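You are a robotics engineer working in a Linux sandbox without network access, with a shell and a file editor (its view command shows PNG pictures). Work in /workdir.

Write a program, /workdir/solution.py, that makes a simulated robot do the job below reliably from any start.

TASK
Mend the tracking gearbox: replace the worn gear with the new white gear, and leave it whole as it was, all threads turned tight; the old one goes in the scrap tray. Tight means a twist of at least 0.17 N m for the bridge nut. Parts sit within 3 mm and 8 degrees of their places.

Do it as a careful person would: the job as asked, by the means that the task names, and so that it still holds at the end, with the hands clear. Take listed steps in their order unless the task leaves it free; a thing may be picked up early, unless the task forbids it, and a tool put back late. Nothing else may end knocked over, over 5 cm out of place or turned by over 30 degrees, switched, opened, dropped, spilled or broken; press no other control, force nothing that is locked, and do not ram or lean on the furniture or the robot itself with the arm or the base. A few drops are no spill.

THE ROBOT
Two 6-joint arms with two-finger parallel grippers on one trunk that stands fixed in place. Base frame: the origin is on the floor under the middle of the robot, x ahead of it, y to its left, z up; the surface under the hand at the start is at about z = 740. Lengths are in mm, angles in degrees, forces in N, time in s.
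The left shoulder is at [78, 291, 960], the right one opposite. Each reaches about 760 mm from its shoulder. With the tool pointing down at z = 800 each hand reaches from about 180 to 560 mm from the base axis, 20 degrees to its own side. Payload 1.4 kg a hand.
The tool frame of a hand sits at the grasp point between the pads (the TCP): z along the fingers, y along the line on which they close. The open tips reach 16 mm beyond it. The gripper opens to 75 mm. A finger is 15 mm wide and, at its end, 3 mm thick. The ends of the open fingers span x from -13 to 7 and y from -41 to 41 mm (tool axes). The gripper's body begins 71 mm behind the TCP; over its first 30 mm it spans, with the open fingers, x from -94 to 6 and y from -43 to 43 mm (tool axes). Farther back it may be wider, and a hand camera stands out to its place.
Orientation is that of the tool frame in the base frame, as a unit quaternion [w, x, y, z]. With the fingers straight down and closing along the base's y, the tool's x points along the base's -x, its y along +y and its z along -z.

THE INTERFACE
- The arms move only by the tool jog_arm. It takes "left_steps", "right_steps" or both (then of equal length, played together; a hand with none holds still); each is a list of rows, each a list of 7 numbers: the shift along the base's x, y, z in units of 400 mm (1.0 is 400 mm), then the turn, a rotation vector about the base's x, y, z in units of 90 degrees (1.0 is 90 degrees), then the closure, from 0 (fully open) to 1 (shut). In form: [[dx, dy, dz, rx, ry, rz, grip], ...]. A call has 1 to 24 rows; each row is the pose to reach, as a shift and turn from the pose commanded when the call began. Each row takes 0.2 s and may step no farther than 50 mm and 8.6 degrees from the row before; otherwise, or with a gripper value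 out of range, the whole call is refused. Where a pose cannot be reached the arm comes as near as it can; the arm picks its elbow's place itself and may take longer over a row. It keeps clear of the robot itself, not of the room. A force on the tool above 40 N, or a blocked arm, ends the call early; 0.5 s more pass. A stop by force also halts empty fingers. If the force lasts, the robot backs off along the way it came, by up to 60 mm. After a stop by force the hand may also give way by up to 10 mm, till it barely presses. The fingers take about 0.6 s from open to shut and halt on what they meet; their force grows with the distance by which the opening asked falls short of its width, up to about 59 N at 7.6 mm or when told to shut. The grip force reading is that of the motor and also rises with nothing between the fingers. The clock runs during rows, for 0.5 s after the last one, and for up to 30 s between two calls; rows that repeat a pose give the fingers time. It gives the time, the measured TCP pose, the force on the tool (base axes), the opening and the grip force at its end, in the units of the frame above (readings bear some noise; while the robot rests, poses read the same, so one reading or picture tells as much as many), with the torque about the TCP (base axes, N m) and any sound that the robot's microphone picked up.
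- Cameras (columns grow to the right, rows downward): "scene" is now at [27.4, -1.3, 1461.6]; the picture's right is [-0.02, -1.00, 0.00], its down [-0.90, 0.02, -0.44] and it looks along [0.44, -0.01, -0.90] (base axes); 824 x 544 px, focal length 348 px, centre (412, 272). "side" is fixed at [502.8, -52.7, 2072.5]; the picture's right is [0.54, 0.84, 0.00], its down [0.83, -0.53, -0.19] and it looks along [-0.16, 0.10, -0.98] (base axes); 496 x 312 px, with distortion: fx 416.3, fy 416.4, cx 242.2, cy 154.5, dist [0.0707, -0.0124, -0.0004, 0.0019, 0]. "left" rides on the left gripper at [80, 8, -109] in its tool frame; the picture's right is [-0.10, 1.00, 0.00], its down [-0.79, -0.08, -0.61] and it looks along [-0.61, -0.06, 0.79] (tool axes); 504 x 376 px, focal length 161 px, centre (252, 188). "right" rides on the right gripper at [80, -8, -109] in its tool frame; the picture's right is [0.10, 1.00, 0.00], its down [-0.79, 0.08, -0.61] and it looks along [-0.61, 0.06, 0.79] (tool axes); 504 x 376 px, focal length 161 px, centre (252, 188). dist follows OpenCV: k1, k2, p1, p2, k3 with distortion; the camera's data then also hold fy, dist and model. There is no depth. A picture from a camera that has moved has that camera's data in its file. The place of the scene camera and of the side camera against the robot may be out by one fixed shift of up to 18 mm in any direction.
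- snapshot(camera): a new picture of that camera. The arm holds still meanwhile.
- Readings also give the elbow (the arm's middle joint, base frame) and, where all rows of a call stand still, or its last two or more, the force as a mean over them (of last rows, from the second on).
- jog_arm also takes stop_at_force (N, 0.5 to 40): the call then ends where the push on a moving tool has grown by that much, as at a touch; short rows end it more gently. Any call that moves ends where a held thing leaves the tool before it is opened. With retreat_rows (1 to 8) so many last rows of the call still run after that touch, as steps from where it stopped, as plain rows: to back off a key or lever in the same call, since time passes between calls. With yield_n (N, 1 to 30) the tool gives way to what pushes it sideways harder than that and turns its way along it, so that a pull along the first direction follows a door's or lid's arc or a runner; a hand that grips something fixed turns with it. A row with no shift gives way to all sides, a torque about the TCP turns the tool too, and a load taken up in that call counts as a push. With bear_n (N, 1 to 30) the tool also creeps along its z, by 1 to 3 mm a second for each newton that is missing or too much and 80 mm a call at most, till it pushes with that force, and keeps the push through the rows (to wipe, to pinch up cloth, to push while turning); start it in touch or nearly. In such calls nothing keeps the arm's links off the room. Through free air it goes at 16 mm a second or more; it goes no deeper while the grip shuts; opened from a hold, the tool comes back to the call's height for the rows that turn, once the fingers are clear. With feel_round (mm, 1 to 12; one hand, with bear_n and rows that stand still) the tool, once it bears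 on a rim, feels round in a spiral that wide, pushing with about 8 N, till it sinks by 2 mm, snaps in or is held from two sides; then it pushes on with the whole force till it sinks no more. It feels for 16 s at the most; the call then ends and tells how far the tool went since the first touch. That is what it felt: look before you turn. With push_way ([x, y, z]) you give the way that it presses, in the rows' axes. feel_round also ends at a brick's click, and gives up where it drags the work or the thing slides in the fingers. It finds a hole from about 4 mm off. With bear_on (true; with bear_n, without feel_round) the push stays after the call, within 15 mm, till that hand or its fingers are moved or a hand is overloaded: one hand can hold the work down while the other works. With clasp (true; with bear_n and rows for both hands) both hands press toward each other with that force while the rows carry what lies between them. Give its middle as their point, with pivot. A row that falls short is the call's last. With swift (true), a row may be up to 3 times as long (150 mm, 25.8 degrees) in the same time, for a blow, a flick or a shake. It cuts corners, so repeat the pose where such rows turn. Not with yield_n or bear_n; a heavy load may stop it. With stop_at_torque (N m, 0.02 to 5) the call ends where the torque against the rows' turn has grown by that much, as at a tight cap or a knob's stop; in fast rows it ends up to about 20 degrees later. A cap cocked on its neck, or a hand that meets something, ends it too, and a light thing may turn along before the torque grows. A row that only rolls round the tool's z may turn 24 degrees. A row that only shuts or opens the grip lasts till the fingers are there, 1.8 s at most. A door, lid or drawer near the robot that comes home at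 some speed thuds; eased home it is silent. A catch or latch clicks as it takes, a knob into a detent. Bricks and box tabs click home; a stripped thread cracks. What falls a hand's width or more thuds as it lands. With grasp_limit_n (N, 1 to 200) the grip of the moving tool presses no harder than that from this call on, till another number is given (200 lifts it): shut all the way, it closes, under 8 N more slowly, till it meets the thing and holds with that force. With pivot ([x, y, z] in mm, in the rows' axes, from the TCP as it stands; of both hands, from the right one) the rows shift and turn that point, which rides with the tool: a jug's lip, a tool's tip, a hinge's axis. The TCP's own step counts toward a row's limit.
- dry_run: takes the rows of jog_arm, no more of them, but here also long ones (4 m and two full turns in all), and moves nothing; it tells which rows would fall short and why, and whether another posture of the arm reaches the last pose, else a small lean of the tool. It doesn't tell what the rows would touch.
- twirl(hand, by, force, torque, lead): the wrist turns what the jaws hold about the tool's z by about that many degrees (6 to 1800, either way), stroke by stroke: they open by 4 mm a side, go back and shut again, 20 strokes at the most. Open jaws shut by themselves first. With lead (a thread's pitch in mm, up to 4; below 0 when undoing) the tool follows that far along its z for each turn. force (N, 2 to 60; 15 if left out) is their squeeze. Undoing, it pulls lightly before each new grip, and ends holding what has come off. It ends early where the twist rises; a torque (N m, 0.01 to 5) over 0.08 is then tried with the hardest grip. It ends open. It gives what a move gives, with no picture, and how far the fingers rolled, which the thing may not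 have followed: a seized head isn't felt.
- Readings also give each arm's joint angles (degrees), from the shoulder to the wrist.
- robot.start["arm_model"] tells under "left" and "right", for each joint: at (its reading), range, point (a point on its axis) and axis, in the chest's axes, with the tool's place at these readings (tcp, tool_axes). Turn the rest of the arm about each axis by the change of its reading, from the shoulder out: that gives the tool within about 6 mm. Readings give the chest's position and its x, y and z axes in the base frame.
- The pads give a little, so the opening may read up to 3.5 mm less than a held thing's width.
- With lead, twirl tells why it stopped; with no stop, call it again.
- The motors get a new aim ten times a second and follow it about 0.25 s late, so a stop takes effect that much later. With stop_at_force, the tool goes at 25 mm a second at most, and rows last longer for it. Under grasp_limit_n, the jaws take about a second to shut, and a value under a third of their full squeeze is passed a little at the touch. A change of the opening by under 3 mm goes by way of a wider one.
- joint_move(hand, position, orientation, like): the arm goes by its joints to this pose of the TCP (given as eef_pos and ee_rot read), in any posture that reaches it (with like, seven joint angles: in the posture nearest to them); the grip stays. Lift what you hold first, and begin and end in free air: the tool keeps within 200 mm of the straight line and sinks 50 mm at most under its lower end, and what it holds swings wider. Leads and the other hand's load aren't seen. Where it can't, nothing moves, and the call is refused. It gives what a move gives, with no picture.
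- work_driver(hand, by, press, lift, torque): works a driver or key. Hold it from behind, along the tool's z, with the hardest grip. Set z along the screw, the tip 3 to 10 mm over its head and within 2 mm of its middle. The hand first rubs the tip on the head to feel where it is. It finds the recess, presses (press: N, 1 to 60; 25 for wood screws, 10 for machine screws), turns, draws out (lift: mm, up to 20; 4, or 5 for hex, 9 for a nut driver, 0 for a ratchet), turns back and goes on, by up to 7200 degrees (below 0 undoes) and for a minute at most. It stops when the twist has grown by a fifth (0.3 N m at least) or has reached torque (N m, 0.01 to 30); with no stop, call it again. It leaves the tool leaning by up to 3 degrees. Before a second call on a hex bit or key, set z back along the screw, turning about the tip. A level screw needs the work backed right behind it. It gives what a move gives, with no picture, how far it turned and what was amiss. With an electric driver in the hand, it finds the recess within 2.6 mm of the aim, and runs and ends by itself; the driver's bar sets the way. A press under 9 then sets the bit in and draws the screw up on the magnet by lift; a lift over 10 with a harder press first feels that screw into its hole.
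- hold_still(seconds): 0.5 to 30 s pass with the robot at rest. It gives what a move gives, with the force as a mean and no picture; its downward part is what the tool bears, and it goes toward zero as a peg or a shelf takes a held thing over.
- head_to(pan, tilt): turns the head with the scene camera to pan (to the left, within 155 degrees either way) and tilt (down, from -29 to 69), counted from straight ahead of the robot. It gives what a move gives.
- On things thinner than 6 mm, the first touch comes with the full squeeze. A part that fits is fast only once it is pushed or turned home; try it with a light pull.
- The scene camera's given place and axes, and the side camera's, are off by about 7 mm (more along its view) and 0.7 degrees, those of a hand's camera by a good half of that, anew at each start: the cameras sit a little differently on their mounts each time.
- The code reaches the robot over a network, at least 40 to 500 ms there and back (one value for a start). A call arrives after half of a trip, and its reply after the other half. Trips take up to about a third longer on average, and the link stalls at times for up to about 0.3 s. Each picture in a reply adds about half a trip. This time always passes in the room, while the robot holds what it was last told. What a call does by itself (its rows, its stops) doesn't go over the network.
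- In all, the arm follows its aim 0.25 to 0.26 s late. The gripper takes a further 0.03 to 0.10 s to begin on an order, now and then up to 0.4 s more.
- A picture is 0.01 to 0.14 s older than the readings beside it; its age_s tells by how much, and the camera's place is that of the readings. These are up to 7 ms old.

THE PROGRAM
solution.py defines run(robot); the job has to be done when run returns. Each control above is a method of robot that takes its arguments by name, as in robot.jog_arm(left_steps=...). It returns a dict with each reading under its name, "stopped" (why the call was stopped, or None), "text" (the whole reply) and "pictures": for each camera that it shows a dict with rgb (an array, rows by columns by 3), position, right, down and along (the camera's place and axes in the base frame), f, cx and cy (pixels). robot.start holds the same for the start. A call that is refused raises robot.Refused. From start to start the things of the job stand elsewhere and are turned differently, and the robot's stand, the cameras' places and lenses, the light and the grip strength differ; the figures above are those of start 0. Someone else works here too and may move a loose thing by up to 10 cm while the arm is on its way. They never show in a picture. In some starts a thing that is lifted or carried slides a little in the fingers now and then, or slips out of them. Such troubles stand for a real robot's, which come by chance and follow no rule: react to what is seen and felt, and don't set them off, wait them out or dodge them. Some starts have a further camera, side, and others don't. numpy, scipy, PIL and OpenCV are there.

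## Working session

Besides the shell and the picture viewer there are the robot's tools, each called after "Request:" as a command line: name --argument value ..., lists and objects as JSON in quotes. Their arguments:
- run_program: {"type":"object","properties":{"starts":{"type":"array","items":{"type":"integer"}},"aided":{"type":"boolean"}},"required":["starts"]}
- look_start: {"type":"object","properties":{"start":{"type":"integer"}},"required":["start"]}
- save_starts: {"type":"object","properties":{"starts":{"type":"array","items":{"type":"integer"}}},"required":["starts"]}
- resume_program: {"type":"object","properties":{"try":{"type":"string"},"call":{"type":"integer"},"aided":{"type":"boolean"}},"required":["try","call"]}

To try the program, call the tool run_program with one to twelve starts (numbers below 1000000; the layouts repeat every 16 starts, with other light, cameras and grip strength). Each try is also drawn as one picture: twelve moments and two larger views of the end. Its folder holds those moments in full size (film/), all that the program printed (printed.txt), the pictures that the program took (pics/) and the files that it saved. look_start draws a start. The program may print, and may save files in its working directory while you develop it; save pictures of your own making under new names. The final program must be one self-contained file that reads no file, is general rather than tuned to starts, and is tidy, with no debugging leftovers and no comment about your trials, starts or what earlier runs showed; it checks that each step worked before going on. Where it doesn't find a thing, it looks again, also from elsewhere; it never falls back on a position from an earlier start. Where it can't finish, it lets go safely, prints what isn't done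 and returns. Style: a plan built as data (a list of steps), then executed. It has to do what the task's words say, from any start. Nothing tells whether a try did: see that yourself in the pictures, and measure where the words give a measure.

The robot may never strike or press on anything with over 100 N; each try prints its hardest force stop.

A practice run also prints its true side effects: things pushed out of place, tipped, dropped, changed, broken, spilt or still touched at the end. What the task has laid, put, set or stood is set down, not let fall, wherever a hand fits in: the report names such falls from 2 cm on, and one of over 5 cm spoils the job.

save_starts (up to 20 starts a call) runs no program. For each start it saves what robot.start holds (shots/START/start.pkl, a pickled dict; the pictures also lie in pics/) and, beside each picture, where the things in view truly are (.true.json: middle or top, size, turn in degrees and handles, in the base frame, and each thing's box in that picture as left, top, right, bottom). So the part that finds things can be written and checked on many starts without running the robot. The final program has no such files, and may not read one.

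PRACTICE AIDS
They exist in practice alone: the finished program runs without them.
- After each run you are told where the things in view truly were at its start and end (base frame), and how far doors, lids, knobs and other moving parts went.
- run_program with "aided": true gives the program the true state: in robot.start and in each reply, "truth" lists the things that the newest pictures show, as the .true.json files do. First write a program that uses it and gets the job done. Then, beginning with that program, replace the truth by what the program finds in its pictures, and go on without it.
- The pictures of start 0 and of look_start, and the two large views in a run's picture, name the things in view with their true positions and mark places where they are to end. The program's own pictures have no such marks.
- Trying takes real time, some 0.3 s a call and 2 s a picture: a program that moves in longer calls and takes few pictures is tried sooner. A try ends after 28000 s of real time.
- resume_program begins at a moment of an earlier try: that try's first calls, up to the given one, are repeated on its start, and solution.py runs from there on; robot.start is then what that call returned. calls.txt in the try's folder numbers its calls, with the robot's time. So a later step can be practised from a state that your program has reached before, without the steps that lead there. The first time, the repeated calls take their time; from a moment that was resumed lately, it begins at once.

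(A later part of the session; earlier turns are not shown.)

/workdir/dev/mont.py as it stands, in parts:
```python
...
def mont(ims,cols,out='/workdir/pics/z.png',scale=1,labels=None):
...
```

```bash
cd /workdir; cat dev/src/e_bench.py
```

```text
# ---------------------------------------------------------------- knowing what is where

class Bench:
    """What is known of the things on the board."""

    def __init__(self, robot):
        self.robot = robot
        self.hands = [Hand(robot, side) for side in ("left", "right")]
        self.board = self.gearbox = None
        self.scene_error = None  # takes the scene camera's given pose to its true one
        self.seated = {name: 0.0 for name in KINDS if name not in ("white gear", "tray")}  # height over the seat
        self.lying = {}          # poses of the loose things
        self.hints = {}          # places at which to seek a thing that is lost
        self.kept = {}           # spots kept free for parts that are still to be laid down
        self.hand = None         # the working hand, which alone is out over the board
        self.held = None         # name of the part in that hand
        self.hold = None         # its pose in the tool's frame
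        self.taken = None        # the same as expected from gripping it
        self.grip = None         # the grip last tried
        self.snags = Counter()   # how often each grip has failed in the present step
        self.trued = set()       # the hands whose cameras have been measured

    def seat(self, name, height=0.0):
        return self.gearbox @ shift(*KINDS[name].seat) @ shift(z=height)

    def place(self, name):
        """Where a thing is; None if that is not known."""
        if name in self.seated:
            return self.seat(name, np.clip(self.seated[name], 0, KINDS[name].lands or None))
        return self.hand.tool @ self.hold if name == self.held else self.lying.get(name)

    def forget(self, name):
        if self.place(name) is not None:
            self.hints[name] = [self.place(name)]
        self.seated.pop(name, None)
        self.lying.pop(name, None)
        if self.held == name:
            self.held = None

    def assembly(self, without=()):
        """The chassis with the parts that sit on it; the gears, having play, do not lend their edges."""
        solids = CHASSIS + RESTS
        for name in sorted(set(self.seated) - set(without)):
            part = offset_solids(KINDS[name].solids, (inverse(self.gearbox) @ self.place(name))[:3, 3])
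            solids = solids + [s._replace(edges=None) if "gear" in name else s for s in part]
        return solids

    def loose(self, without=()):
        return [(place, KINDS[name].solids) for name, place in self.lying.items() if name not in without]

    def obstacles(self, without=()):
        return [(self.gearbox, self.assembly(without))] + self.loose(without)

    def in_tray(self, place):
        return "tray" in self.lying and np.abs((inverse(self.lying["tray"]) @ place)[:2, 3]).max() < 30

    def supports(self, name):
        """All that a thing could lie on."""
        return self.obstacles([name] if name != "tray" else KINDS) + [(self.board, [BOARD, TABLE])]

    def gap_round(self, name, place):
        """How far a thing at this pose is from touching anything; below 0 where it would be inside something."""
        return clearance(apply(place, skin(KINDS[name].solids)), self.supports(name))

    def rested(self, name, place):
        """The pose close to this one in which a thing lies flat or on its side, on even ground; or None."""
        solids, axis = KINDS[name].solids, place[:3, 2]
        middle = middle_of(place, solids)
        rest = aligned(place, axis * ((0, 0, 1) if abs(axis[2]) > 0.7 else (1, 1, 0)), middle)
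        drops = [drop_from(middle + (x, y, 10), self.supports(name)) for x in (-6, 6) for y in (-6, 6)]
        if max(drops) < min(drops) + 1:
            rest[2, 3] += middle[2] + 10 - min(drops) - lowest(rest, solids)
            if apart(rest, place, solids) < 12 and self.gap_round(name, shift(z=1.5) @ rest) > -1:
                return rest
        return None

    @property
    def safe_height(self):
        """The height at which the tool, with whatever hangs from it, passes over everything."""
        hanging = self.hand.tool[2, 3] - lowest(self.place(self.held), KINDS[self.held].solids) if self.held else 0
        return self.board[2, 3] + STUD_TOP + max(50, hanging + 22)

    def room_for(self, hand, target):
        """How freely an arm takes a pose and the one at the safe height over it, in degrees to its nearest limit."""
        room, above = hand.room_at(target), shift(z=max(self.safe_height - target[2, 3], 0)) @ target
        return min(room, hand.room_at(above) + 3) if room > 0 else room

    def unsettle(self, mm=0.6, degrees=0.25):
        """The gearbox stands loose, so each touch may have moved it a little."""
        for hand in self.hands:
            hand.truing.unsettle(mm, degrees)


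class Watcher(Bench):
    """Keeps that knowledge true with the hand cameras."""

    def look(self, at_gearbox=False):
        """Takes a hand picture; trues the arm on the gearbox and checks the held part in it."""
        view = self.hand.picture()
        if self.held:
            self.check_hold(view)
        if not self.true_up(view, 0.42 if at_gearbox else 0.6) and at_gearbox:
            self.unsettle(4, 1.5)
            if not self.true_up(view, 0.5, wide=True):
                raise Trouble("the gearbox is not where it was")
        return view

    def true_up(self, view, least_share, wide=False):
        """Fits the gearbox to the view, which tells where the working hand truly is."""
        hand = self.hand
        camera = hand.camera
        back = inverse(camera)
        others = [(back @ place, solids) for place, solids in self.loose()]
        if self.held:
            others.append((inverse(hand.mount) @ self.hold, KINDS[self.held].solids))
        guess, solids, centre = back @ self.gearbox, self.assembly(), inverse(hand.mount)[:3, 3]
        doubt = turned(4 * hand.truing.covariance(hand.joints, hand.play) + spread(1.5, 0.5), back[:3, :3])
        start = view.search(guess, solids) if wide else None
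        fit = view.fit(guess, solids, others, centre, doubt, (8, 6, 4, 3, 2.5) if wide else (5, 3, 2.5), start)
        self.say("true", None, fit.matched, round(fit.share, 2), "wide" * wide, difference(self.gearbox @ inverse(fit.frame) @ inverse(hand.mount), hand.tool))
        if fit.matched < 60 or fit.share < least_share:
            return False
        seen = self.gearbox @ inverse(fit.frame) @ inverse(hand.mount)
        noise = np.linalg.inv(fit.information / 1.2 ** 2 + np.linalg.inv(spread(100, 30)))
        hand.truing.learn(hand.joints, hand.play, seen, turned(noise, camera[:3, :3]) + spread(0.1, 0.05))
        return True

    def screens(self, camera, name):
        """All that could hide a thing, in the camera's frame."""
        bodies = self.obstacles([name])
        if self.held not in (None, name):
            bodies.append((self.place(self.held), KINDS[self.held].solids))
        return [(inverse(camera) @ place, solids) for place, solids in bodies]

    def is_hidden(self, view, name):
        camera = self.hand.camera
        edges = view.visible_edges(inverse(camera) @ self.place(name), KINDS[name].solids, self.screens(camera, name))
        return len(edges[0]) < 18

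    def fit_part(self, view, camera, name, guess, doubt, reaches=(5, 3, 2.5), least=12):
        """Fits a part near a guessed pose, whose doubt is given in the world's axes.

        Gives its pose and the share of its edges that were found there, or 0 for fewer than least points.
        """
        back, solids, others = inverse(camera), KINDS[name].solids, self.screens(camera, name)
        frame = back @ guess
        fit = view.fit(frame, solids, others, middle_of(frame, solids), turned(doubt, back[:3, :3]), reaches)
        return camera @ fit.frame, fit.share * (fit.matched >= least)

    def has_between_fingers(self, name):
        width = self.grip.width(KINDS[name])
        return abs(self.hand.gap - width) < 3 + 0.05 * width

    def check_grip(self, name):
        if not self.has_between_fingers(name):
            self.forget(name)
            raise Trouble(f"the {name} is not between the fingers")

    def check_hold(self, view):
        """Measures how the held part sits between the fingers, where it may also have slid."""
        hand = self.hand
        self.check_grip(self.held)
        guess = hand.tool @ self.taken
        (place, share), (slid, slid_share) = (
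            self.fit_part(view, hand.camera, self.held, guess, turned(doubt, hand.tool[:3, :3]), reaches, least)
            for doubt, reaches, least in ((spread((1.5, 0.25, 0.5), (0.3, 0.6, 0.4)), (5, 3, 2.5), 12),
                                          (spread((6, 0.25, 4), (0.3, 8, 0.4)), (10, 7, 5, 3, 2.5), 25)))
        self.say("hold", self.held, share, difference(inverse(hand.tool) @ place, self.taken), slid_share, difference(inverse(hand.tool) @ slid, self.taken))
        if slid_share > max(0.65, share + 0.25):
            self.hold = self.taken = inverse(hand.tool) @ slid
        elif share > 0.5:
            self.hold = inverse(hand.tool) @ place

    def fit_on_pin(self, view, name, expected):
        return self.fit_part(view, self.hand.camera, name, self.seat(name, expected), spread((0.4, 0.4, 4), 0.3))

    def height_on_pin(self, view, name, expected, least_share=0.55):
        """How high over its seat a hand picture shows a part; None if it does not show there clearly enough."""
        place, share = self.fit_on_pin(view, name, expected)
        self.say("on pin", name, share, difference(place, self.seat(name)))
        return place[2, 3] - self.seat(name)[2, 3] if share > least_share else None

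    def fit_lying(self, view, camera, name, guess, mm=6):
        """Fits a loose thing near a guess that is good to about so many mm; the plate is tried both ways round."""
        rest = self.rested(name, guess)
        doubt = spread((mm, mm, 3), (12, 12, 8)) if rest is None else spread((mm, mm, 0.7), (0.4, 0.4, 8))
        place, share = self.fit_part(view, camera, name, guess if rest is None else rest, doubt, (7, 5, 3, 2.5))
        if name == "plate":
            other_way = self.fit_part(view, camera, name, place @ pose(turn(np.pi * UP)), doubt)
            if other_way[1] > share + 0.03:
                return other_way
        return place, share

    def confirm(self, view, camera, name, guess, mm=6):
        """Takes a loose thing's pose from the view if the thing shows near the guess."""
        place, share = self.fit_lying(view, camera, name, guess, mm)
        found = share > (0.52 if KINDS[name].solids[0].round else 0.8)
        if found:
            self.lying[name] = place
        self.say("confirm", name, found, share)
        return found

    def watch(self, name, view, mm=6):
        """Checks in a hand picture that a loose thing lies where it did; gives by how many mm it is off."""
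        before = self.lying[name]
        if not self.confirm(view, self.hand.camera, name, before, mm):
            self.forget(name)
            raise Trouble(f"the {name} is not where it was")
        return apart(self.lying[name], before, KINDS[name].solids)


class Seeker(Watcher):
    """Finds the things at the start, and again when they have been moved or have fallen."""
    LOOKOUTS = [(x, y) for y in (-190, 190, -60, 60) for x in (-70, 100)]
    HEIGHTS = np.array([8.0, 27.0, 45.0, 85.0])  # flat on the board, on edge, on the chassis, on top of the gearbox

    def sightings(self, view, camera, name, centre=None, span=400):
        """Level poses, at the centre's height, where a view has a thing's colour in about its shape."""
        centre = apply(self.board, (BOARD.x, 0, 0)) if centre is None else centre
        return colour_peaks(view, camera, KINDS[name].solids, centre, span, self.obstacles([name]), self.board)

    def rest(self, hand):
        """Brings a hand back beside the board."""
        height = hand.tool[2, 3] if self.board is None else self.safe_height
        hand.travel(pose(pointing_down(0, 10), (240, 305 * hand.sign, WORKTOP.high + 240)), height)
        if self.hand is hand and not self.held:
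            self.hand = None

    def scene(self):
        return View(self.robot.snapshot(camera="scene")["pictures"]["scene"])

    def survey(self):
        """With both hands out of the way, finds the gearbox, the tray and the new gear."""
        for hand in self.hands:
            self.rest(hand)
        self.gearbox = np.eye(4)
        for head in (None, (0, 54), (15, 60), (-15, 60)):
            if head:
                self.robot.head_to(pan=head[0], tilt=head[1])
            view = self.scene()
            fit = find_gearbox(view, self.assembly())
            if fit:
                break
        else:
            raise Trouble("the gearbox was not found")
        self.board = self.gearbox = level(view.given @ fit.frame)
        self.scene_error = self.gearbox @ inverse(view.given @ fit.frame)
        for hand in self.hands:
            hand.truing.centre = self.gearbox[:3, 3]
        camera = self.scene_error @ view.given
        for name in ("tray", "white gear"):
            self.hints[name] = self.sightings(view, camera, name)
            if not any(self.confirm(view, camera, name, guess) for guess in self.hints[name]):
                self.locate(name)

    def review(self):
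        """The scene camera finds the gearbox anew and gives hints for the things that are lost."""
        view = self.scene()
        camera = self.scene_error @ view.given
        guess, solids = inverse(camera) @ self.gearbox, self.assembly()
        doubt = turned(spread((40, 40, 0.5), (0.2, 0.2, 15)), guess[:3, :3])
        others = [(inverse(camera) @ place, body) for place, body in self.loose()]
        fit = max((view.fit(guess, solids, others, guess[:3, 3], doubt, (5, 4, 3, 2.5, 2), start)
                   for start in (guess, view.search(guess, solids, 60, range(-16, 17, 4), (1,)))),
                  key=lambda fit: fit.matched)
        self.say("review", None, fit.matched, round(fit.share, 2), difference(camera @ fit.frame, self.gearbox))
        if fit.share > 0.55:
            if np.linalg.norm(difference(camera @ fit.frame, self.gearbox) * (1, 1, 0, 0, 0, POSTS[0])) > 15:
                self.gearbox = level(camera @ fit.frame)
                self.unsettle(4, 1.5)
            else:
                camera = self.gearbox @ inverse(fit.frame)
        for name in KINDS:
            if self.place(name) is None:
                self.hints[name] = self.hints.get(name, [])[:1] + self.sightings(view, camera, name)

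    def hover(self, target):
        """Takes the working hand to a pose, or as near to it as the arm goes freely and clear of everything."""
        hand = self.hand
        for _ in range(40):
            outward = target[:2, 3] - hand.chain.points[0, :2]
            points = apply(target, hand_points(hand.OPEN))
            if clearance(points, self.obstacles()) < (45 if self.held else 15):
                target[2, 3] += 10
            elif points[:, 0].min() < BODY_FRONT or clearance(points, [(self.board, BEHIND_BOARD)]) < 15:
                target[0, 3] += 10 * np.sign(self.board[0, 3] - target[0, 3])
            elif self.room_for(hand, target) < 10:
                target[:2, 3] += 0.06 * outward * (330 / np.linalg.norm(outward) - 1)
            else:
                break
        if not self.held:
            hand.closure = 0.0
        hand.travel(target, self.safe_height)

    def call_up(self, hand):
        """Makes this the working hand; the first time, it learns its camera and its arm."""
        if self.hand not in (None, hand):
            self.rest(self.hand)
        self.hand = hand
        if hand.side in self.trued:
            return
        seen = 0
        for ahead, aside, yaw, lean in ((-10, 50, -10, 12), (-30, 40, -55, 25), (-20, 80, 25, 20)):
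            self.hover(pose(pointing_down(yaw * hand.sign, lean), apply(self.gearbox, (ahead, aside * hand.sign, 150))))
            view = hand.picture()
            if not seen:
                hand.mount = find_mount([view], [hand.gap], hand.mount)[0]
            seen += self.true_up(view, 0.55, wide=True)
        if seen < 2:
            raise Trouble(f"the {hand.side} hand's camera did not find the gearbox")
        self.trued.add(hand.side)

    def peer_at(self, point, distance, aside=0):
        """Takes a picture of a point with the handier hand, its fingers pointing there from that far off."""
        place = shift(*point)
        if not self.held:
            self.call_up(min(self.hands, key=lambda hand: abs(hand.reach(place) - 350) - 60 * (hand is self.hand)))
        hand = self.hand
        targets = [pose(pointing_down(hand.bearing(place), lean) @ turn(-np.radians(aside) * UP), point)
                   @ shift(z=-distance) for lean in range(10, 35, 4)]
        self.hover(next((target for target in targets if self.room_for(hand, target) > 10), targets[-1]))
        return self.look()

    def has_free_pin(self, name):
        return KINDS[name].seat not in [None] + [KINDS[other].seat for other in self.seated]

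    def hunt(self, view, name, centre, span):
        """The likeliest pose of a thing in a hand picture, whichever way up it lies, after its score (2 is perfect).

        Its own pin counts as likelier than other places, and a pose askew as less likely.
        """
        camera, solids, known = self.hand.camera, KINDS[name].solids, self.obstacles([name])
        heights, options = self.board[2, 3] + self.HEIGHTS, [(0.0, None)]
        if self.has_free_pin(name):
            place, share = self.fit_on_pin(view, name, KINDS[name].lands / 2)
            options.append((Patch(view, camera, solids, place, known).score(place) + share + 0.2, place))
        for height in heights - self.HEIGHTS[0] if name == "plate" else centre[2:]:
            for guess in self.sightings(view, camera, name, np.r_[centre[:2], height], span):
                patch = Patch(view, camera, solids, guess, known)
                for start in patch.likeliest(heights) if solids[0].round else [guess]:
                    for near in (start, self.fit_part(view, camera, name, start, spread(12, 15), (8, 5, 3, 2.5))[0]):
                        place, share = self.fit_lying(view, camera, name, near)
                        if abs(self.gap_round(name, place)) < 6:
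                            askew = self.rested(name, place) is None
                            options.append((patch.score(place) + share - 0.15 * askew, place))
        self.say("hunt", name, view, centre, span, options)
        return max(options, key=lambda option: option[0])

    def enter(self, name, place):
        """Notes a thing's pose, as sitting on its pin where it does."""
        kind = KINDS[name]
        if self.has_free_pin(name):
            height = place[2, 3] - self.seat(name)[2, 3]
            in_line = apart(place, self.seat(name, height), kind.solids) < 3.5
            if in_line and place[2, 3] < self.board[2, 3] + kind.pin - 2:
                self.seated[name] = height if height > kind.lands + 2.5 else np.clip(height - 0.3, 0, kind.lands)
                return
        self.lying[name] = place

    def seek_at(self, name, point):
        """Looks for a thing from above a point of the board, then from close by till it is clear or two looks agree."""
        solids, leads = KINDS[name].solids, []
        for close, aside in ((False, 0), (True, 0), (True, 70), (True, -70)):
            view = self.peer_at(point, 45 if close else 150, aside)
            score, place = self.hunt(view, name, point, 70 if close else 400)
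            if score > 1:
                agreeing = [earlier for earlier, lead in leads if apart(place, lead, solids) < 6]
                if close and (score > 1.55 or score + sum(agreeing) > 2.2):
                    return self.enter(name, place)
                leads.append((score, place))
                point = np.r_[place[:2, 3], lowest(place, solids)]
            elif close and not leads:
                return

    def locate(self, name):
        """Where a thing is; if that is not known, it is sought at the likely places, then all over the board."""
        for place in self.hints.get(name, []) + [self.board @ shift(x, y) for x, y in self.LOOKOUTS]:
            if self.place(name) is None:
                self.seek_at(name, np.r_[place[:2, 3], self.board[2, 3]])
        if self.place(name) is None:
            raise Trouble(f"the {name} was not found")
        return self.place(name)
```

```bash
cd /workdir; cat dev/src/b_models.py | sed -n 1,200p; cat dev/src/a_geometry.py | sed -n 1,99p
```

```text
# ---------------------------------------------------------------- shapes of the things

COLOURS = {
    "wood": (165, 135, 92), "dark": (58, 62, 70), "steel": (135, 135, 125), "hole": (45, 45, 42),
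    "brass": (150, 110, 22), "orange": (190, 75, 25), "blue": (45, 70, 175), "worn": (98, 76, 46),
    "white": (195, 195, 185), "red": (140, 25, 25),
}

# An upright box (half sizes a, b) or cylinder (radius a). "edges" tells which
# of its edges are worth measuring: its "outline", the rims of its "ends", or None.
Solid = namedtuple("Solid", "round colour x y low high a b edges")


def box(colour, x, y, low, high, a, b, edges="outline"):
    return Solid(False, colour, x, y, low, high, a, b, edges)


def cylinder(colour, x, y, low, high, radius, edges="outline"):
    return Solid(True, colour, x, y, low, high, radius, radius, edges)


def hole(y, depth, radius):
    return cylinder("hole", 0, y, -0.02, depth + 0.02, radius, "ends")


def gear_shape(colour, hub, rim=28.4):
    return [cylinder(colour, 0, 0, 0, 7.5, rim), cylinder(colour, 0, 0, 7.5, 18, hub, None), hole(0, 18, 3.0)]


WORKTOP = box("wood", 450, 0, 735, 740, 200, 400, None)  # the table ahead of the robot, in the base frame

# The gearbox's frame lies on the board under its middle, y towards the motor.
POSTS = (105.0, -105.0)
SHAFTS = (24.0, -13.5, -51.0)
STUD_TOP, SHAFT_TOP = 90.0, 76.0
CHASSIS = (
    [box("dark", 0, 0, 24, 30.6, 44.4, 119.3), cylinder("brass", 0, 61.5, 33, 41, 9, None)]
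    + [cylinder("steel", 0, y, 30.6, 71, 6.8) for y in POSTS]
    + [cylinder("steel", 0, y, 71, STUD_TOP, 3) for y in POSTS]
    + [cylinder("steel", 0, y, 30.6, SHAFT_TOP, 2.5) for y in SHAFTS]
    + [cylinder("hole", x, y, 0, 24, 9, None) for x in (-35, 35) for y in (-108, 108)]
)
RESTS = [box("wood", 110, y, 0, 10, 22, 4, None) for y in (-50, 50)]
BOARD = box("wood", 30, 0, -50, 0, 160, 330, None)
TABLE = box("wood", 0, 0, -50, -9, 900, 900, None)
SURROUNDS = box("wood", -35, 0, -50, 0, 235, 460, None)  # where a fallen part is sought
BEHIND_BOARD = [box("wood", 305, 0, 0, 260, 100, 330, None)]
NUT = [cylinder("brass", 0, 0, 4.3, 14.8, 12.35), cylinder("brass", 0, 0, 0, 4.3, 7, None), hole(0, 14.8, 3.6)]
PLATE = [box("steel", 0, 0, 0, 6, 12.1, 118.1)] + [hole(y, 6, 3.6) for y in SHAFTS]
TRAY = ([box("red", 0, 0, 0, 4, 53.3, 53.3, None)]
        + [box("red", s * 51.3, 0, 1.5, 24, 2, 50) for s in (-1, 1)]
        + [box("red", 0, s * 51.3, 1.5, 24, 50, 2) for s in (-1, 1)])

PITCH, THREAD = 1.0, 6.0  # of the studs: a nut comes free this high over its seat

# seat: the part's foot in the gearbox's frame; pin: top of what it slides onto;
# width: across the grip; tips: height of the fingertips over its foot when held;
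# lands: how high over its seat it comes to rest when it is put on.
Kind = namedtuple("Kind", "solids seat pin width tips lands", defaults=[None] * 4 + [0.0])
KINDS = {
    "left nut": Kind(NUT, (0, POSTS[0], 77), STUD_TOP, 23.5, 3.5, THREAD),
    "right nut": Kind(NUT, (0, POSTS[1], 77), STUD_TOP, 23.5, 3.5, THREAD),
    "plate": Kind(PLATE, (0, 0, 71), STUD_TOP, 23, 0.0),
    "orange gear": Kind(gear_shape("orange", 7), (0, SHAFTS[2], 51), SHAFT_TOP, 17.5, 9.5),
    "blue gear": Kind(gear_shape("blue", 9), (0, SHAFTS[1], 42), SHAFT_TOP, 17.5, 9.5),
    "worn gear": Kind(gear_shape("worn", 9, 27), (0, SHAFTS[0], 33), SHAFT_TOP, 17.5, 9.5),
    "white gear": Kind(gear_shape("white", 9), (0, SHAFTS[0], 33), SHAFT_TOP, 17.5, 9.5),
    "tray": Kind(TRAY),
}


def offset_solids(solids, by):
    return [s._replace(x=s.x + by[0], y=s.y + by[1], low=s.low + by[2], high=s.high + by[2]) for s in solids]


def middle_of(place, solids):
    """The middle of a thing's widest solid."""
    return apply(place, (0, 0, (solids[0].low + solids[0].high) / 2))


def lowest(place, solids):
    """The height of a thing's lowest point."""
    slope = np.abs(place[2, :2])
    return min(apply(place, (s.x, s.y, z))[2] - (s.a * np.hypot(*slope) if s.round else slope @ (s.a, s.b))
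               for s in solids for z in (s.low, s.high))


def apart(one, other, solids):
    """How far two poses of a thing differ, in mm; a round thing's spin does not count."""
    main = solids[0]
    points = [(0, 0, main.high), (0, 0, main.high + 15)] + ([] if main.round else [(0, main.b / 2, 0)])
    return np.linalg.norm(apply(one, points) - apply(other, points), axis=1).max()


def attitudes():
    """Rotations that point a thing's axis in all directions, about 30 degrees apart."""
    return [turn(bearing * UP) @ turn((0, slant, 0)) for slant in np.radians(np.arange(0, 181, 30))
            for bearing in np.linspace(0, 2 * np.pi, int(11 * np.sin(slant) + 1.5), endpoint=False)]


def footprint(solids, spacing=6.0):
    """Points that cover a thing as seen from above, at the height of its widest solid's top."""
    main = solids[0]
    x, y = np.meshgrid(*(np.linspace(-half, half, int(2 * half / spacing) + 2) for half in (main.a, main.b)))
    if main.round:
        x, y = np.array([x, y]) * np.maximum(np.abs(x), np.abs(y)) / (np.hypot(x, y) + 1e-9)
    return np.c_[x.ravel(), y.ravel(), np.full(x.size, main.high)]


def skin(solids):
    """Points on the top and bottom faces of a thing's solids."""
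    return np.vstack([footprint([s]) * (1, 1, 0) + (s.x, s.y, z)
                      for s in solids if s.colour != "hole" for z in (s.low, s.high)])


def ray_depth(solid, origin, rays):
    """How far along each ray the solid is met (infinite where it is missed)."""
    x, y = origin[0] - solid.x, origin[1] - solid.y
    with np.errstate(divide="ignore", invalid="ignore"):
        spans = [((solid.low - origin[2]) / rays[:, 2], (solid.high - origin[2]) / rays[:, 2])]
        if solid.round:
            a, b = rays[:, 0] ** 2 + rays[:, 1] ** 2, x * rays[:, 0] + y * rays[:, 1]
            root = np.sqrt(b * b - a * (x * x + y * y - solid.a ** 2))
            spans.append(((-b - root) / a, (-b + root) / a))
        else:
            spans.append(((-solid.a - x) / rays[:, 0], (solid.a - x) / rays[:, 0]))
            spans.append(((-solid.b - y) / rays[:, 1], (solid.b - y) / rays[:, 1]))
        enter = np.max([np.minimum(*span) for span in spans], 0)
        leave = np.min([np.maximum(*span) for span in spans], 0)
        return np.where((enter < leave) & (enter > 0), enter, np.inf)


def inside(solid, frame, points):
    """How far inside a box's rim each point lies, as seen from above."""
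    return ((solid.a, solid.b) - np.abs(apply(inverse(frame), points)[..., :2] - (solid.x, solid.y))).min(-1)


def drop_from(point, bodies):
    """How far below a point the first of the bodies lies."""
    down = np.array([[1e-4, 1e-4, -1]])
    return min(ray_depth(solid, apply(inverse(frame), point), down @ frame[:3, :3])[0]
               for frame, solids in bodies for solid in solids)


def clearance(points, bodies):
    """The least distance from any of the points to any solid of the bodies."""
    least = np.inf
    for frame, solids in bodies:
        local = apply(inverse(frame), points)
        for s in solids:
            x, y = np.abs(local[:, 0] - s.x), np.abs(local[:, 1] - s.y)
            z = np.maximum(s.low - local[:, 2], local[:, 2] - s.high)
            gaps = np.c_[np.hypot(x, y) - s.a, z] if s.round else np.c_[x - s.a, y - s.b, z]
            least = min(least, (np.linalg.norm(np.maximum(gaps, 0), axis=1) + np.minimum(gaps.max(1), 0)).min())
    return least


def segment(start, end, outward, count):
    """Points on a straight edge, each with the edge's direction and its outward side."""
    start, end = np.array(start, float), np.array(end, float)
    along = (end - start) / np.linalg.norm(end - start)
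    points = start + (end - start) * ((np.arange(count) + 0.5) / count)[:, None]
    return np.hstack([points, np.tile(np.r_[along, outward], (count, 1))])


def outline(solid, eye, spacing=2.5):
    """Edge points of a solid as seen from the eye, in the form that segment gives."""
    middle = np.array([solid.x, solid.y, (solid.low + solid.high) / 2])
    half = np.array([solid.a, solid.b, (solid.high - solid.low) / 2])
    eye = eye - middle
    rows = []

    def straight(centre, reach, outward):
        count = max(1, int(2 * np.linalg.norm(reach) / spacing))
        rows.append(segment(middle + centre - reach, middle + centre + reach, outward, count))

    if not solid.round:
        axes = np.eye(3)
        for i, j, k in ((0, 1, 2), (0, 2, 1), (1, 2, 0)):
            for si, sj in ((-1, -1), (-1, 1), (1, -1), (1, 1)):
                if (si * eye[i] > half[i]) != (sj * eye[j] > half[j]):
                    outward = si * axes[i] + sj * axes[j]
                    straight(outward * half, axes[k] * half[k], outward)
        return np.vstack(rows)
    angles = np.linspace(0, 2 * np.pi, max(16, int(9 * solid.a / spacing)), endpoint=False)
    radial = np.c_[np.cos(angles), np.sin(angles), 0 * angles]
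    around = np.cross(UP, radial)
    if solid.edges == "ends":
        return np.hstack([middle + radial * solid.a + np.sign(eye[2]) * half[2] * UP, around, radial])
    for end in (-1, 1):
        shown = (radial @ eye > solid.a) != (end * eye[2] > half[2])
        rows.append(np.hstack([middle + radial * solid.a + end * half[2] * UP, around, radial + end * UP])[shown])
    distance = np.hypot(eye[0], eye[1])
    if distance > 1.2 * solid.a:
        for side in (-1, 1):
            angle = np.arctan2(eye[1], eye[0]) + side * np.arccos(solid.a / distance)
            outward = np.array([np.cos(angle), np.sin(angle), 0])
            straight(outward * solid.a, half[2] * UP, outward)
    return np.vstack(rows)

"""Replace the worn gear of the tracking gearbox.

Everything is measured against the gearbox itself: a model of it is fitted to
the hand cameras' pictures, which tells where the fingers truly are. Lengths
are in mm; angles are in radians unless a name or a comment says degrees.
"""
from collections import Counter, namedtuple
from itertools import product

import cv2
import numpy as np
from scipy.optimize import least_squares
from scipy.spatial.transform import Rotation

UP = np.array([0.0, 0.0, 1.0])


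class Trouble(Exception):
    """A step did not work."""


# ---------------------------------------------------------------- geometry

def turn(vector):
    return cv2.Rodrigues(np.array(vector, float))[0]


def turn_of(matrix):
    return Rotation.from_matrix(matrix).as_rotvec()


def pose(rotation=np.eye(3), place=(0, 0, 0)):
    out = np.eye(4)
    out[:3, :3], out[:3, 3] = rotation, place
    return out


def shift(x=0.0, y=0.0, z=0.0):
    return pose(place=(x, y, z))


def inverse(frame):
    return pose(frame[:3, :3].T, -frame[:3, :3].T @ frame[:3, 3])


def apply(frame, points):
    return np.asarray(points, float) @ frame[:3, :3].T + frame[:3, 3]


def twist(step, about=np.zeros(3)):
    """The motion that shifts a point by step[:3] and turns round it by step[3:]."""
    rotation = turn(step[3:])
    return pose(rotation, about - rotation @ about + step[:3])


def difference(to, start):
    """Shift of the origin and turn from one frame to another."""
    return np.r_[to[:3, 3] - start[:3, 3], turn_of(to[:3, :3] @ start[:3, :3].T)]


def moved(frame, step):
    return twist(step, frame[:3, 3]) @ frame


def skew(v):
    return np.array([[0, -v[2], v[1]], [v[2], 0, -v[0]], [-v[1], v[0], 0]])


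def carry(lever):
    """Maps a small shift and turn at one point to those at that point plus lever."""
    out = np.eye(6)
    out[:3, 3:] = -skew(lever)
    return out


def heading(frame):
    return np.arctan2(frame[1, 1], frame[0, 1]) - np.pi / 2


def tilt(frame):
    return np.arccos(np.clip(frame[2, 2], -1, 1))


def aligned(frame, axis, about):
    """The frame turned the shortest way, round a point, so that its z lies along the axis."""
    normal = np.cross(frame[:3, 2], axis)
    angle = np.arctan2(np.linalg.norm(normal), frame[:3, 2] @ axis)
    return twist(np.r_[0, 0, 0, normal * angle / max(np.linalg.norm(normal), 1e-12)], about) @ frame


def level(frame):
    return aligned(frame, UP, frame[:3, 3])


def pointing_down(yaw, lean):
    """Tool axes for a yaw and a lean about the closing line, both in degrees."""
    return turn(np.radians(yaw) * UP) @ turn([0, -np.radians(lean), 0]) @ np.diag([-1.0, 1.0, -1.0])
```

```bash
cd /workdir; for p in "249 674" "252 524" "252 753" "253 237" "253 517" "253 643" "254 399" "255 345"; do set -- $p; echo "== $1 $2"; ls runs/029_start$1/pics | grep png | awk -F_ -v n=$2 '$1>n-30 && $1<n+30' | tr '\n' ' '; echo; done; sed -n 660,676p runs/029_start249/calls.txt | cut -c1-160
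```

```text
== 249 674
654_left.png 662_right.png 665_right.png 668_right.png 674_scene.png 677_right.png 680_right.png 687_right.png 690_right.png 694_right.png 697_right.png 700_right.png 
== 252 524
499_right.png 505_right.png 511_right.png 524_scene.png 
== 252 753
735_left.png 739_left.png 745_right.png 753_scene.png 756_right.png 760_right.png 765_right.png 769_right.png 774_right.png 778_right.png 781_right.png 
== 253 237
213_left.png 217_left.png 220_left.png 226_left.png 237_scene.png 241_left.png 244_left.png 250_left.png 255_left.png 258_left.png 265_left.png 
== 253 517
497_right.png 500_right.png 517_scene.png 521_right.png 526_right.png 537_right.png 540_right.png 545_right.png 
== 253 643
615_left.png 618_left.png 630_left.png 634_left.png 637_left.png 643_scene.png 646_left.png 649_left.png 655_left.png 660_left.png 664_left.png 669_left.png 672_left.png 
== 254 399
371_left.png 375_left.png 378_left.png 385_left.png 389_left.png 393_left.png 399_scene.png 402_left.png 405_left.png 410_left.png 417_left.png 422_left.png 425_left.png 
== 255 345
318_right.png 321_right.png 326_right.png 332_right.png 338_left.png 345_scene.png 348_right.png 352_right.png 357_right.png 360_right.png 365_right.png 368_right.png 374_right.png 
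660 1103.5 s snapshot
661 1106.4 s jog_arm
662 1107.5 s hold_still
663 1107.7 s snapshot
664 1112.2 s jog_arm
665 1113.3 s hold_still
666 1114.4 s hold_still
667 1114.5 s snapshot
668 1119.0 s jog_arm
669 1123.6 s jog_arm
670 1124.7 s hold_still
671 1124.8 s snapshot
672 1129.3 s jog_arm
673 1133.8 s jog_arm
674 1135.0 s hold_still
675 1136.1 s hold_still
676 1136.2 s snapshot
```

```bash
cd /workdir/dev; cat > t57.py <<'E'
import glob
from PIL import Image
from mont import mont
sets=[(249,[654,662,665,668,674]),(252,[499,505,511,524]),(252,[735,739,745,753]),(253,[217,220,226,237])]
sets2=[(253,[497,500,517,521]),(253,[630,634,637,643]),(254,[385,389,393,399]),(255,[326,332,338,345])]
import sys
S=sets if sys.argv[1]=='a' else sets2
ims=[];labels=[]
for s,ns in S:
    for n in ns[-4:]:
        f=glob.glob(f'/workdir/runs/029_start{s}/pics/{n:03d}_*.png')[0]
        im=Image.open(f).convert('RGB')
        if 'scene' in f: im=im.crop((230,110,600,386)).resize((504,376),Image.BICUBIC)
        ims.append(im.resize((450,336)));labels.append(f'{s}:{n}')
mont(ims,4,labels=labels)
E
python3 t57.py a; cp ../pics/z.png ../pics/z_a.png; python3 t57.py b; cp ../pics/z.png ../pics/z_b.png
```

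```text
(no output)
```

View /workdir/pics/z_a.png

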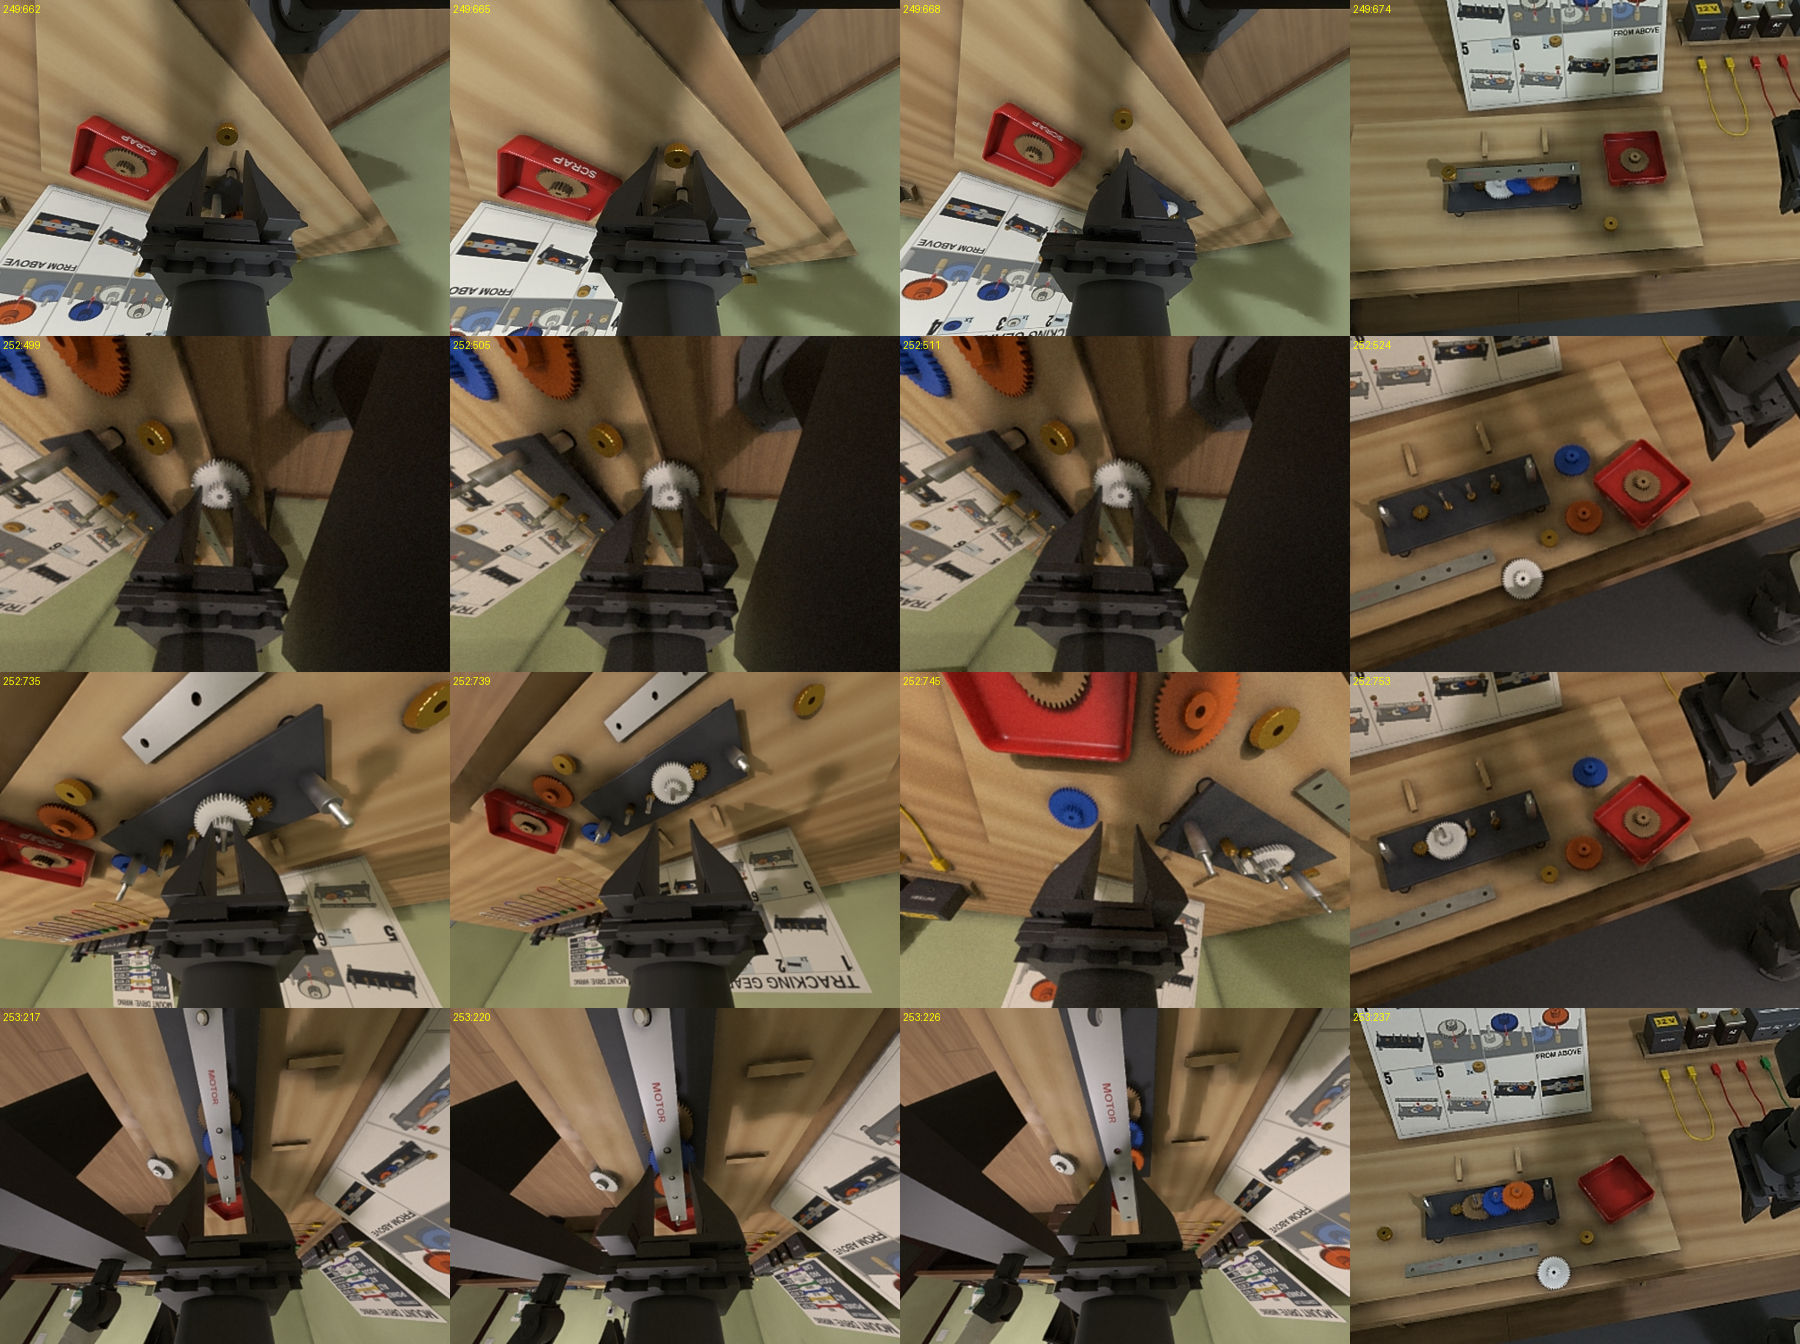

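View /workdir/pics/z_b.png

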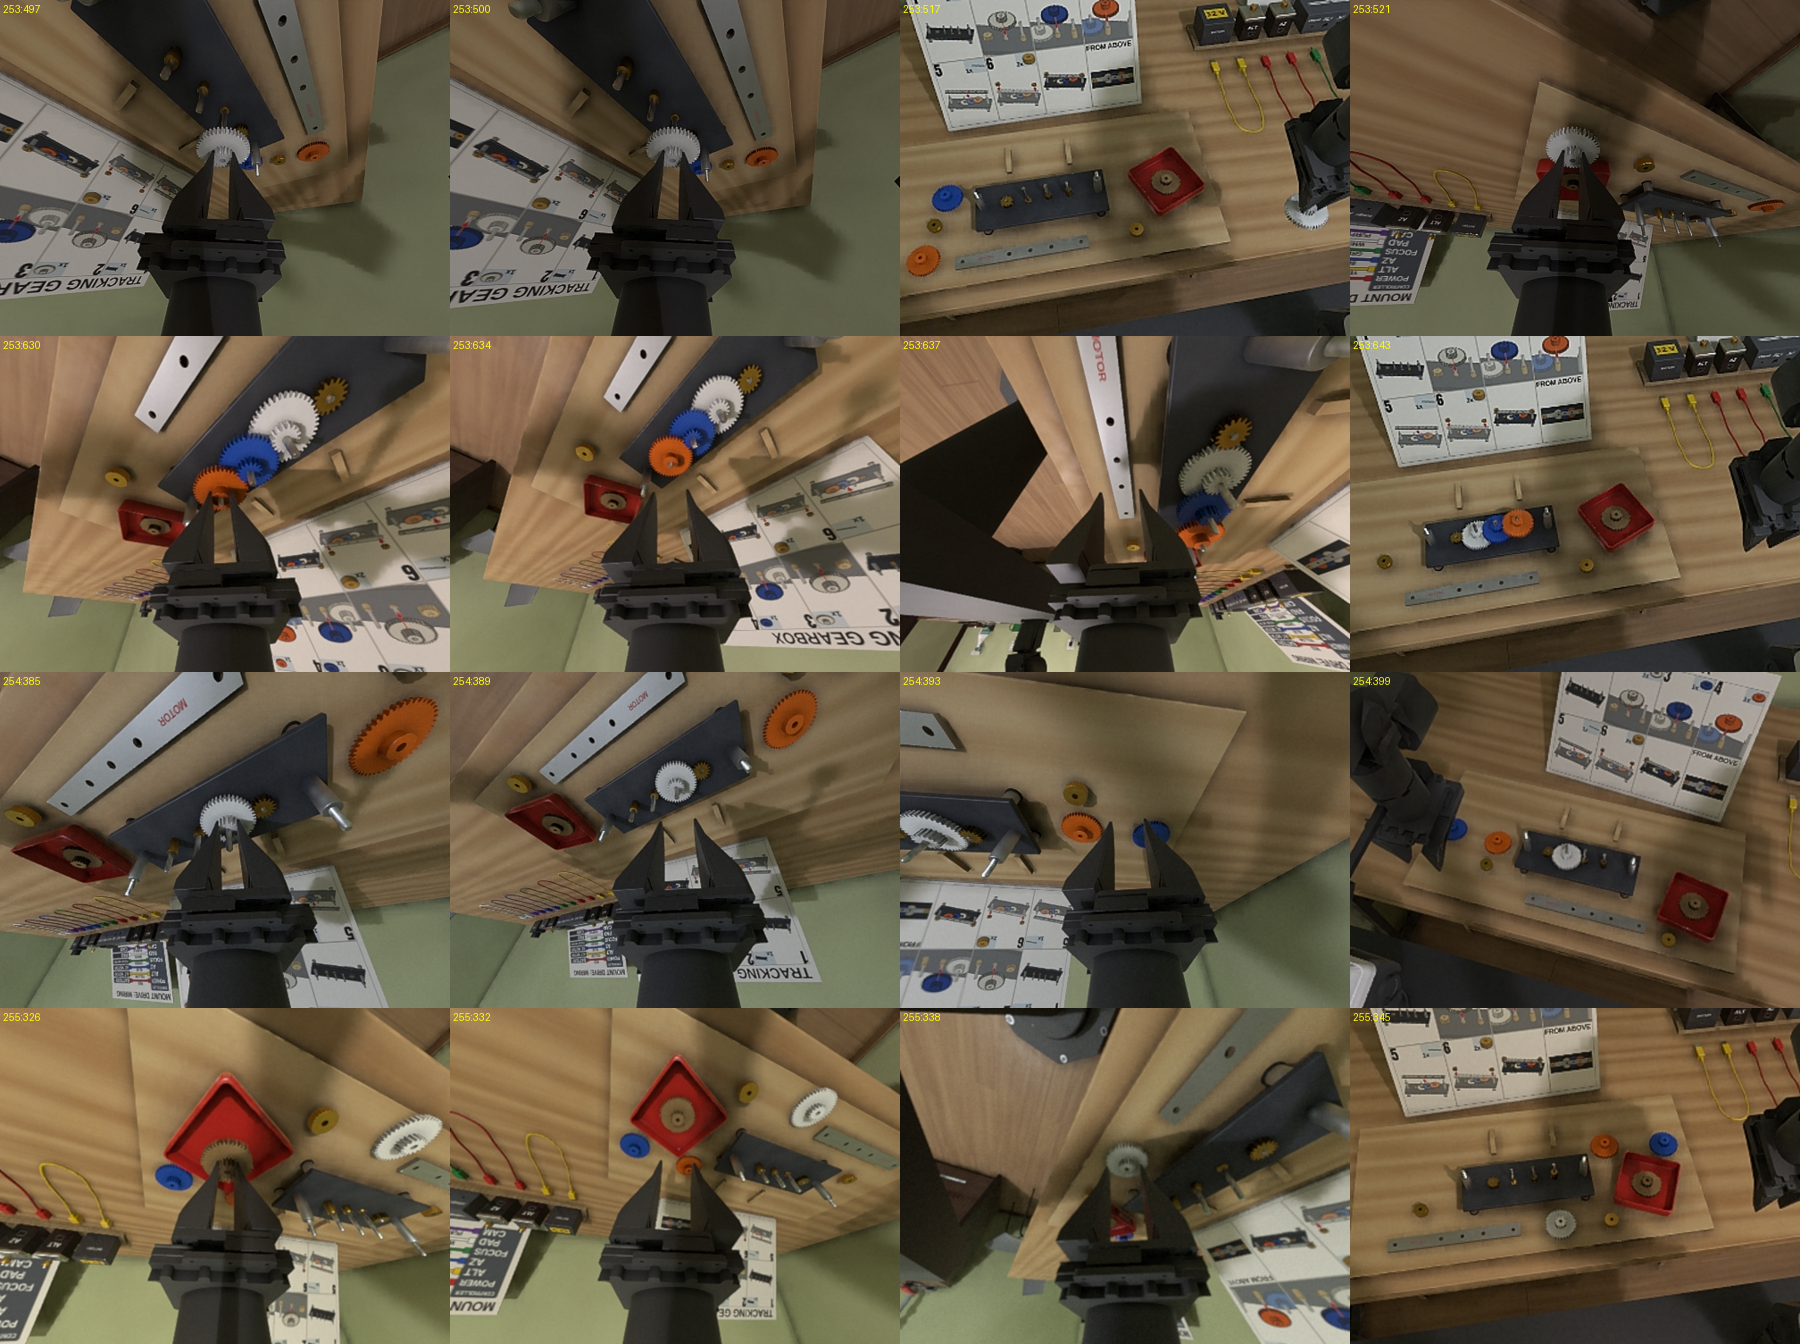

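```bash
cd /workdir; sed -n 222,244p runs/029_start253/calls.txt; echo; sed -n 186,206p runs/029_start250/calls.txt; ls runs/029_start250/pics | grep png | awk -F_ '$1>170 && $1<230' | tr '\n' ' '; sed -n 200,250p dev/src/b_models.py
```

```text
222 423.7 s jog_arm
223 425.3 s jog_arm
224 427.1 s jog_arm
225 428.9 s jog_arm
226 430.0 s hold_still
227 430.1 s snapshot
228 433.8 s jog_arm
229 434.9 s hold_still
230 436.0 s hold_still
231 436.1 s snapshot
232 438.0 s jog_arm
233 439.6 s jog_arm
234 442.6 s jog_arm
235 443.7 s hold_still
236 443.8 s snapshot
237 448.4 s jog_arm
238 449.5 s hold_still
239 449.6 s snapshot
240 451.3 s jog_arm
241 452.4 s hold_still
242 452.4 s snapshot
243 453.5 s jog_arm
244 454.9 s jog_arm

186 356.4 s jog_arm
187 357.8 s jog_arm
188 359.0 s jog_arm
189 360.6 s jog_arm
190 362.1 s jog_arm
191 363.2 s hold_still
192 363.3 s snapshot
193 364.2 s jog_arm
194 365.3 s hold_still
195 366.1 s jog_arm
196 366.8 s jog_arm
197 368.0 s jog_arm
198 371.2 s jog_arm
199 372.2 s hold_still
200 373.3 s hold_still
201 373.3 s snapshot
202 378.0 s jog_arm
203 379.0 s hold_still
204 380.1 s hold_still
205 380.1 s snapshot
206 386.9 s jog_arm
171_left.png 175_left.png 180_left.png 185_left.png 190_left.png 196_left.png 202_left.png 205_left.png 211_left.png 215_left.png 221_left.png 228_left.png 

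# ---------------------------------------------------------------- shape of the hand (tool frame)

TIP = 15.0
WRIST = (-44, 0, -166)
BODY_FRONT = 175.0  # a hand that comes nearer to the robot than this x may meet its body


def finger_back(z):
    return -8.5 - 0.87 * np.maximum(12.5 - z, 0)


def finger_thickness(z):
    return 2.8 + 0.18 * (14 - z) + 0.24 * np.maximum(-13.5 - z, 0)


def finger_edges(gap):
    """The edges of the two fingers that the hand's own camera sees."""
    g = gap / 2
    one = np.vstack([
        segment((6, g + 2.7, 13), (6, g + 7.3, -12.5), (0, 1, 0), 14),
        segment((6, g + 8.2, -14.5), (6, g + 21.5, -46.5), (0, 1, 0), 20),
        segment((6, g + 0.3, 14.25), (6, g + 2.5, 14.25), (0, 0, 1), 3),
        segment((4, g - 0.2, 14), (-7, g - 0.2, 14), (0, -1, 0), 5),
        segment((-10.5, g + 0.2, 10.4), (-22, g + 0.35, -2.7), (0, -1, 0), 9)])
    return np.vstack([one, one * np.tile([1, -1, 1], 3)])


def hand_hulls(gap):
    """Corner points of convex pieces that together cover the hand as its camera sees it."""
    hulls = [[(x, y, z) for x in (7, -60) for y in (-75, 75) for z in (-58, -105)]]
    for side in (-1, 1):
        for heights in ((14.3, -13.5), (-13.5, -72)):
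            hulls.append([(x, side * (gap / 2 + y), z) for z in heights
                          for x in (6, finger_back(z)) for y in (0, finger_thickness(z))])
    return hulls


def hand_points(gap):
    """Points on the fingers, the gripper's body, the camera and the wrist, to test for clearance."""
    points = [(x, side * (gap / 2 + y), z) for z in np.arange(TIP, -60, -5) for side in (-1, 1)
              for x in np.linspace(finger_back(z), 7, int(-finger_back(z) / 6) + 2)
              for y in (0, finger_thickness(z))]
    points += [(x, y, -60) for x in np.linspace(-94, 6, 11) for y in np.linspace(-60, 60, 13)]
    points += [(80 + x, y, -109 + z) for x in (-18, 0, 18) for y in (-24, -12, 0, 12, 24) for z in (-18, 0, 18)]
    return np.array(points + [WRIST])
```

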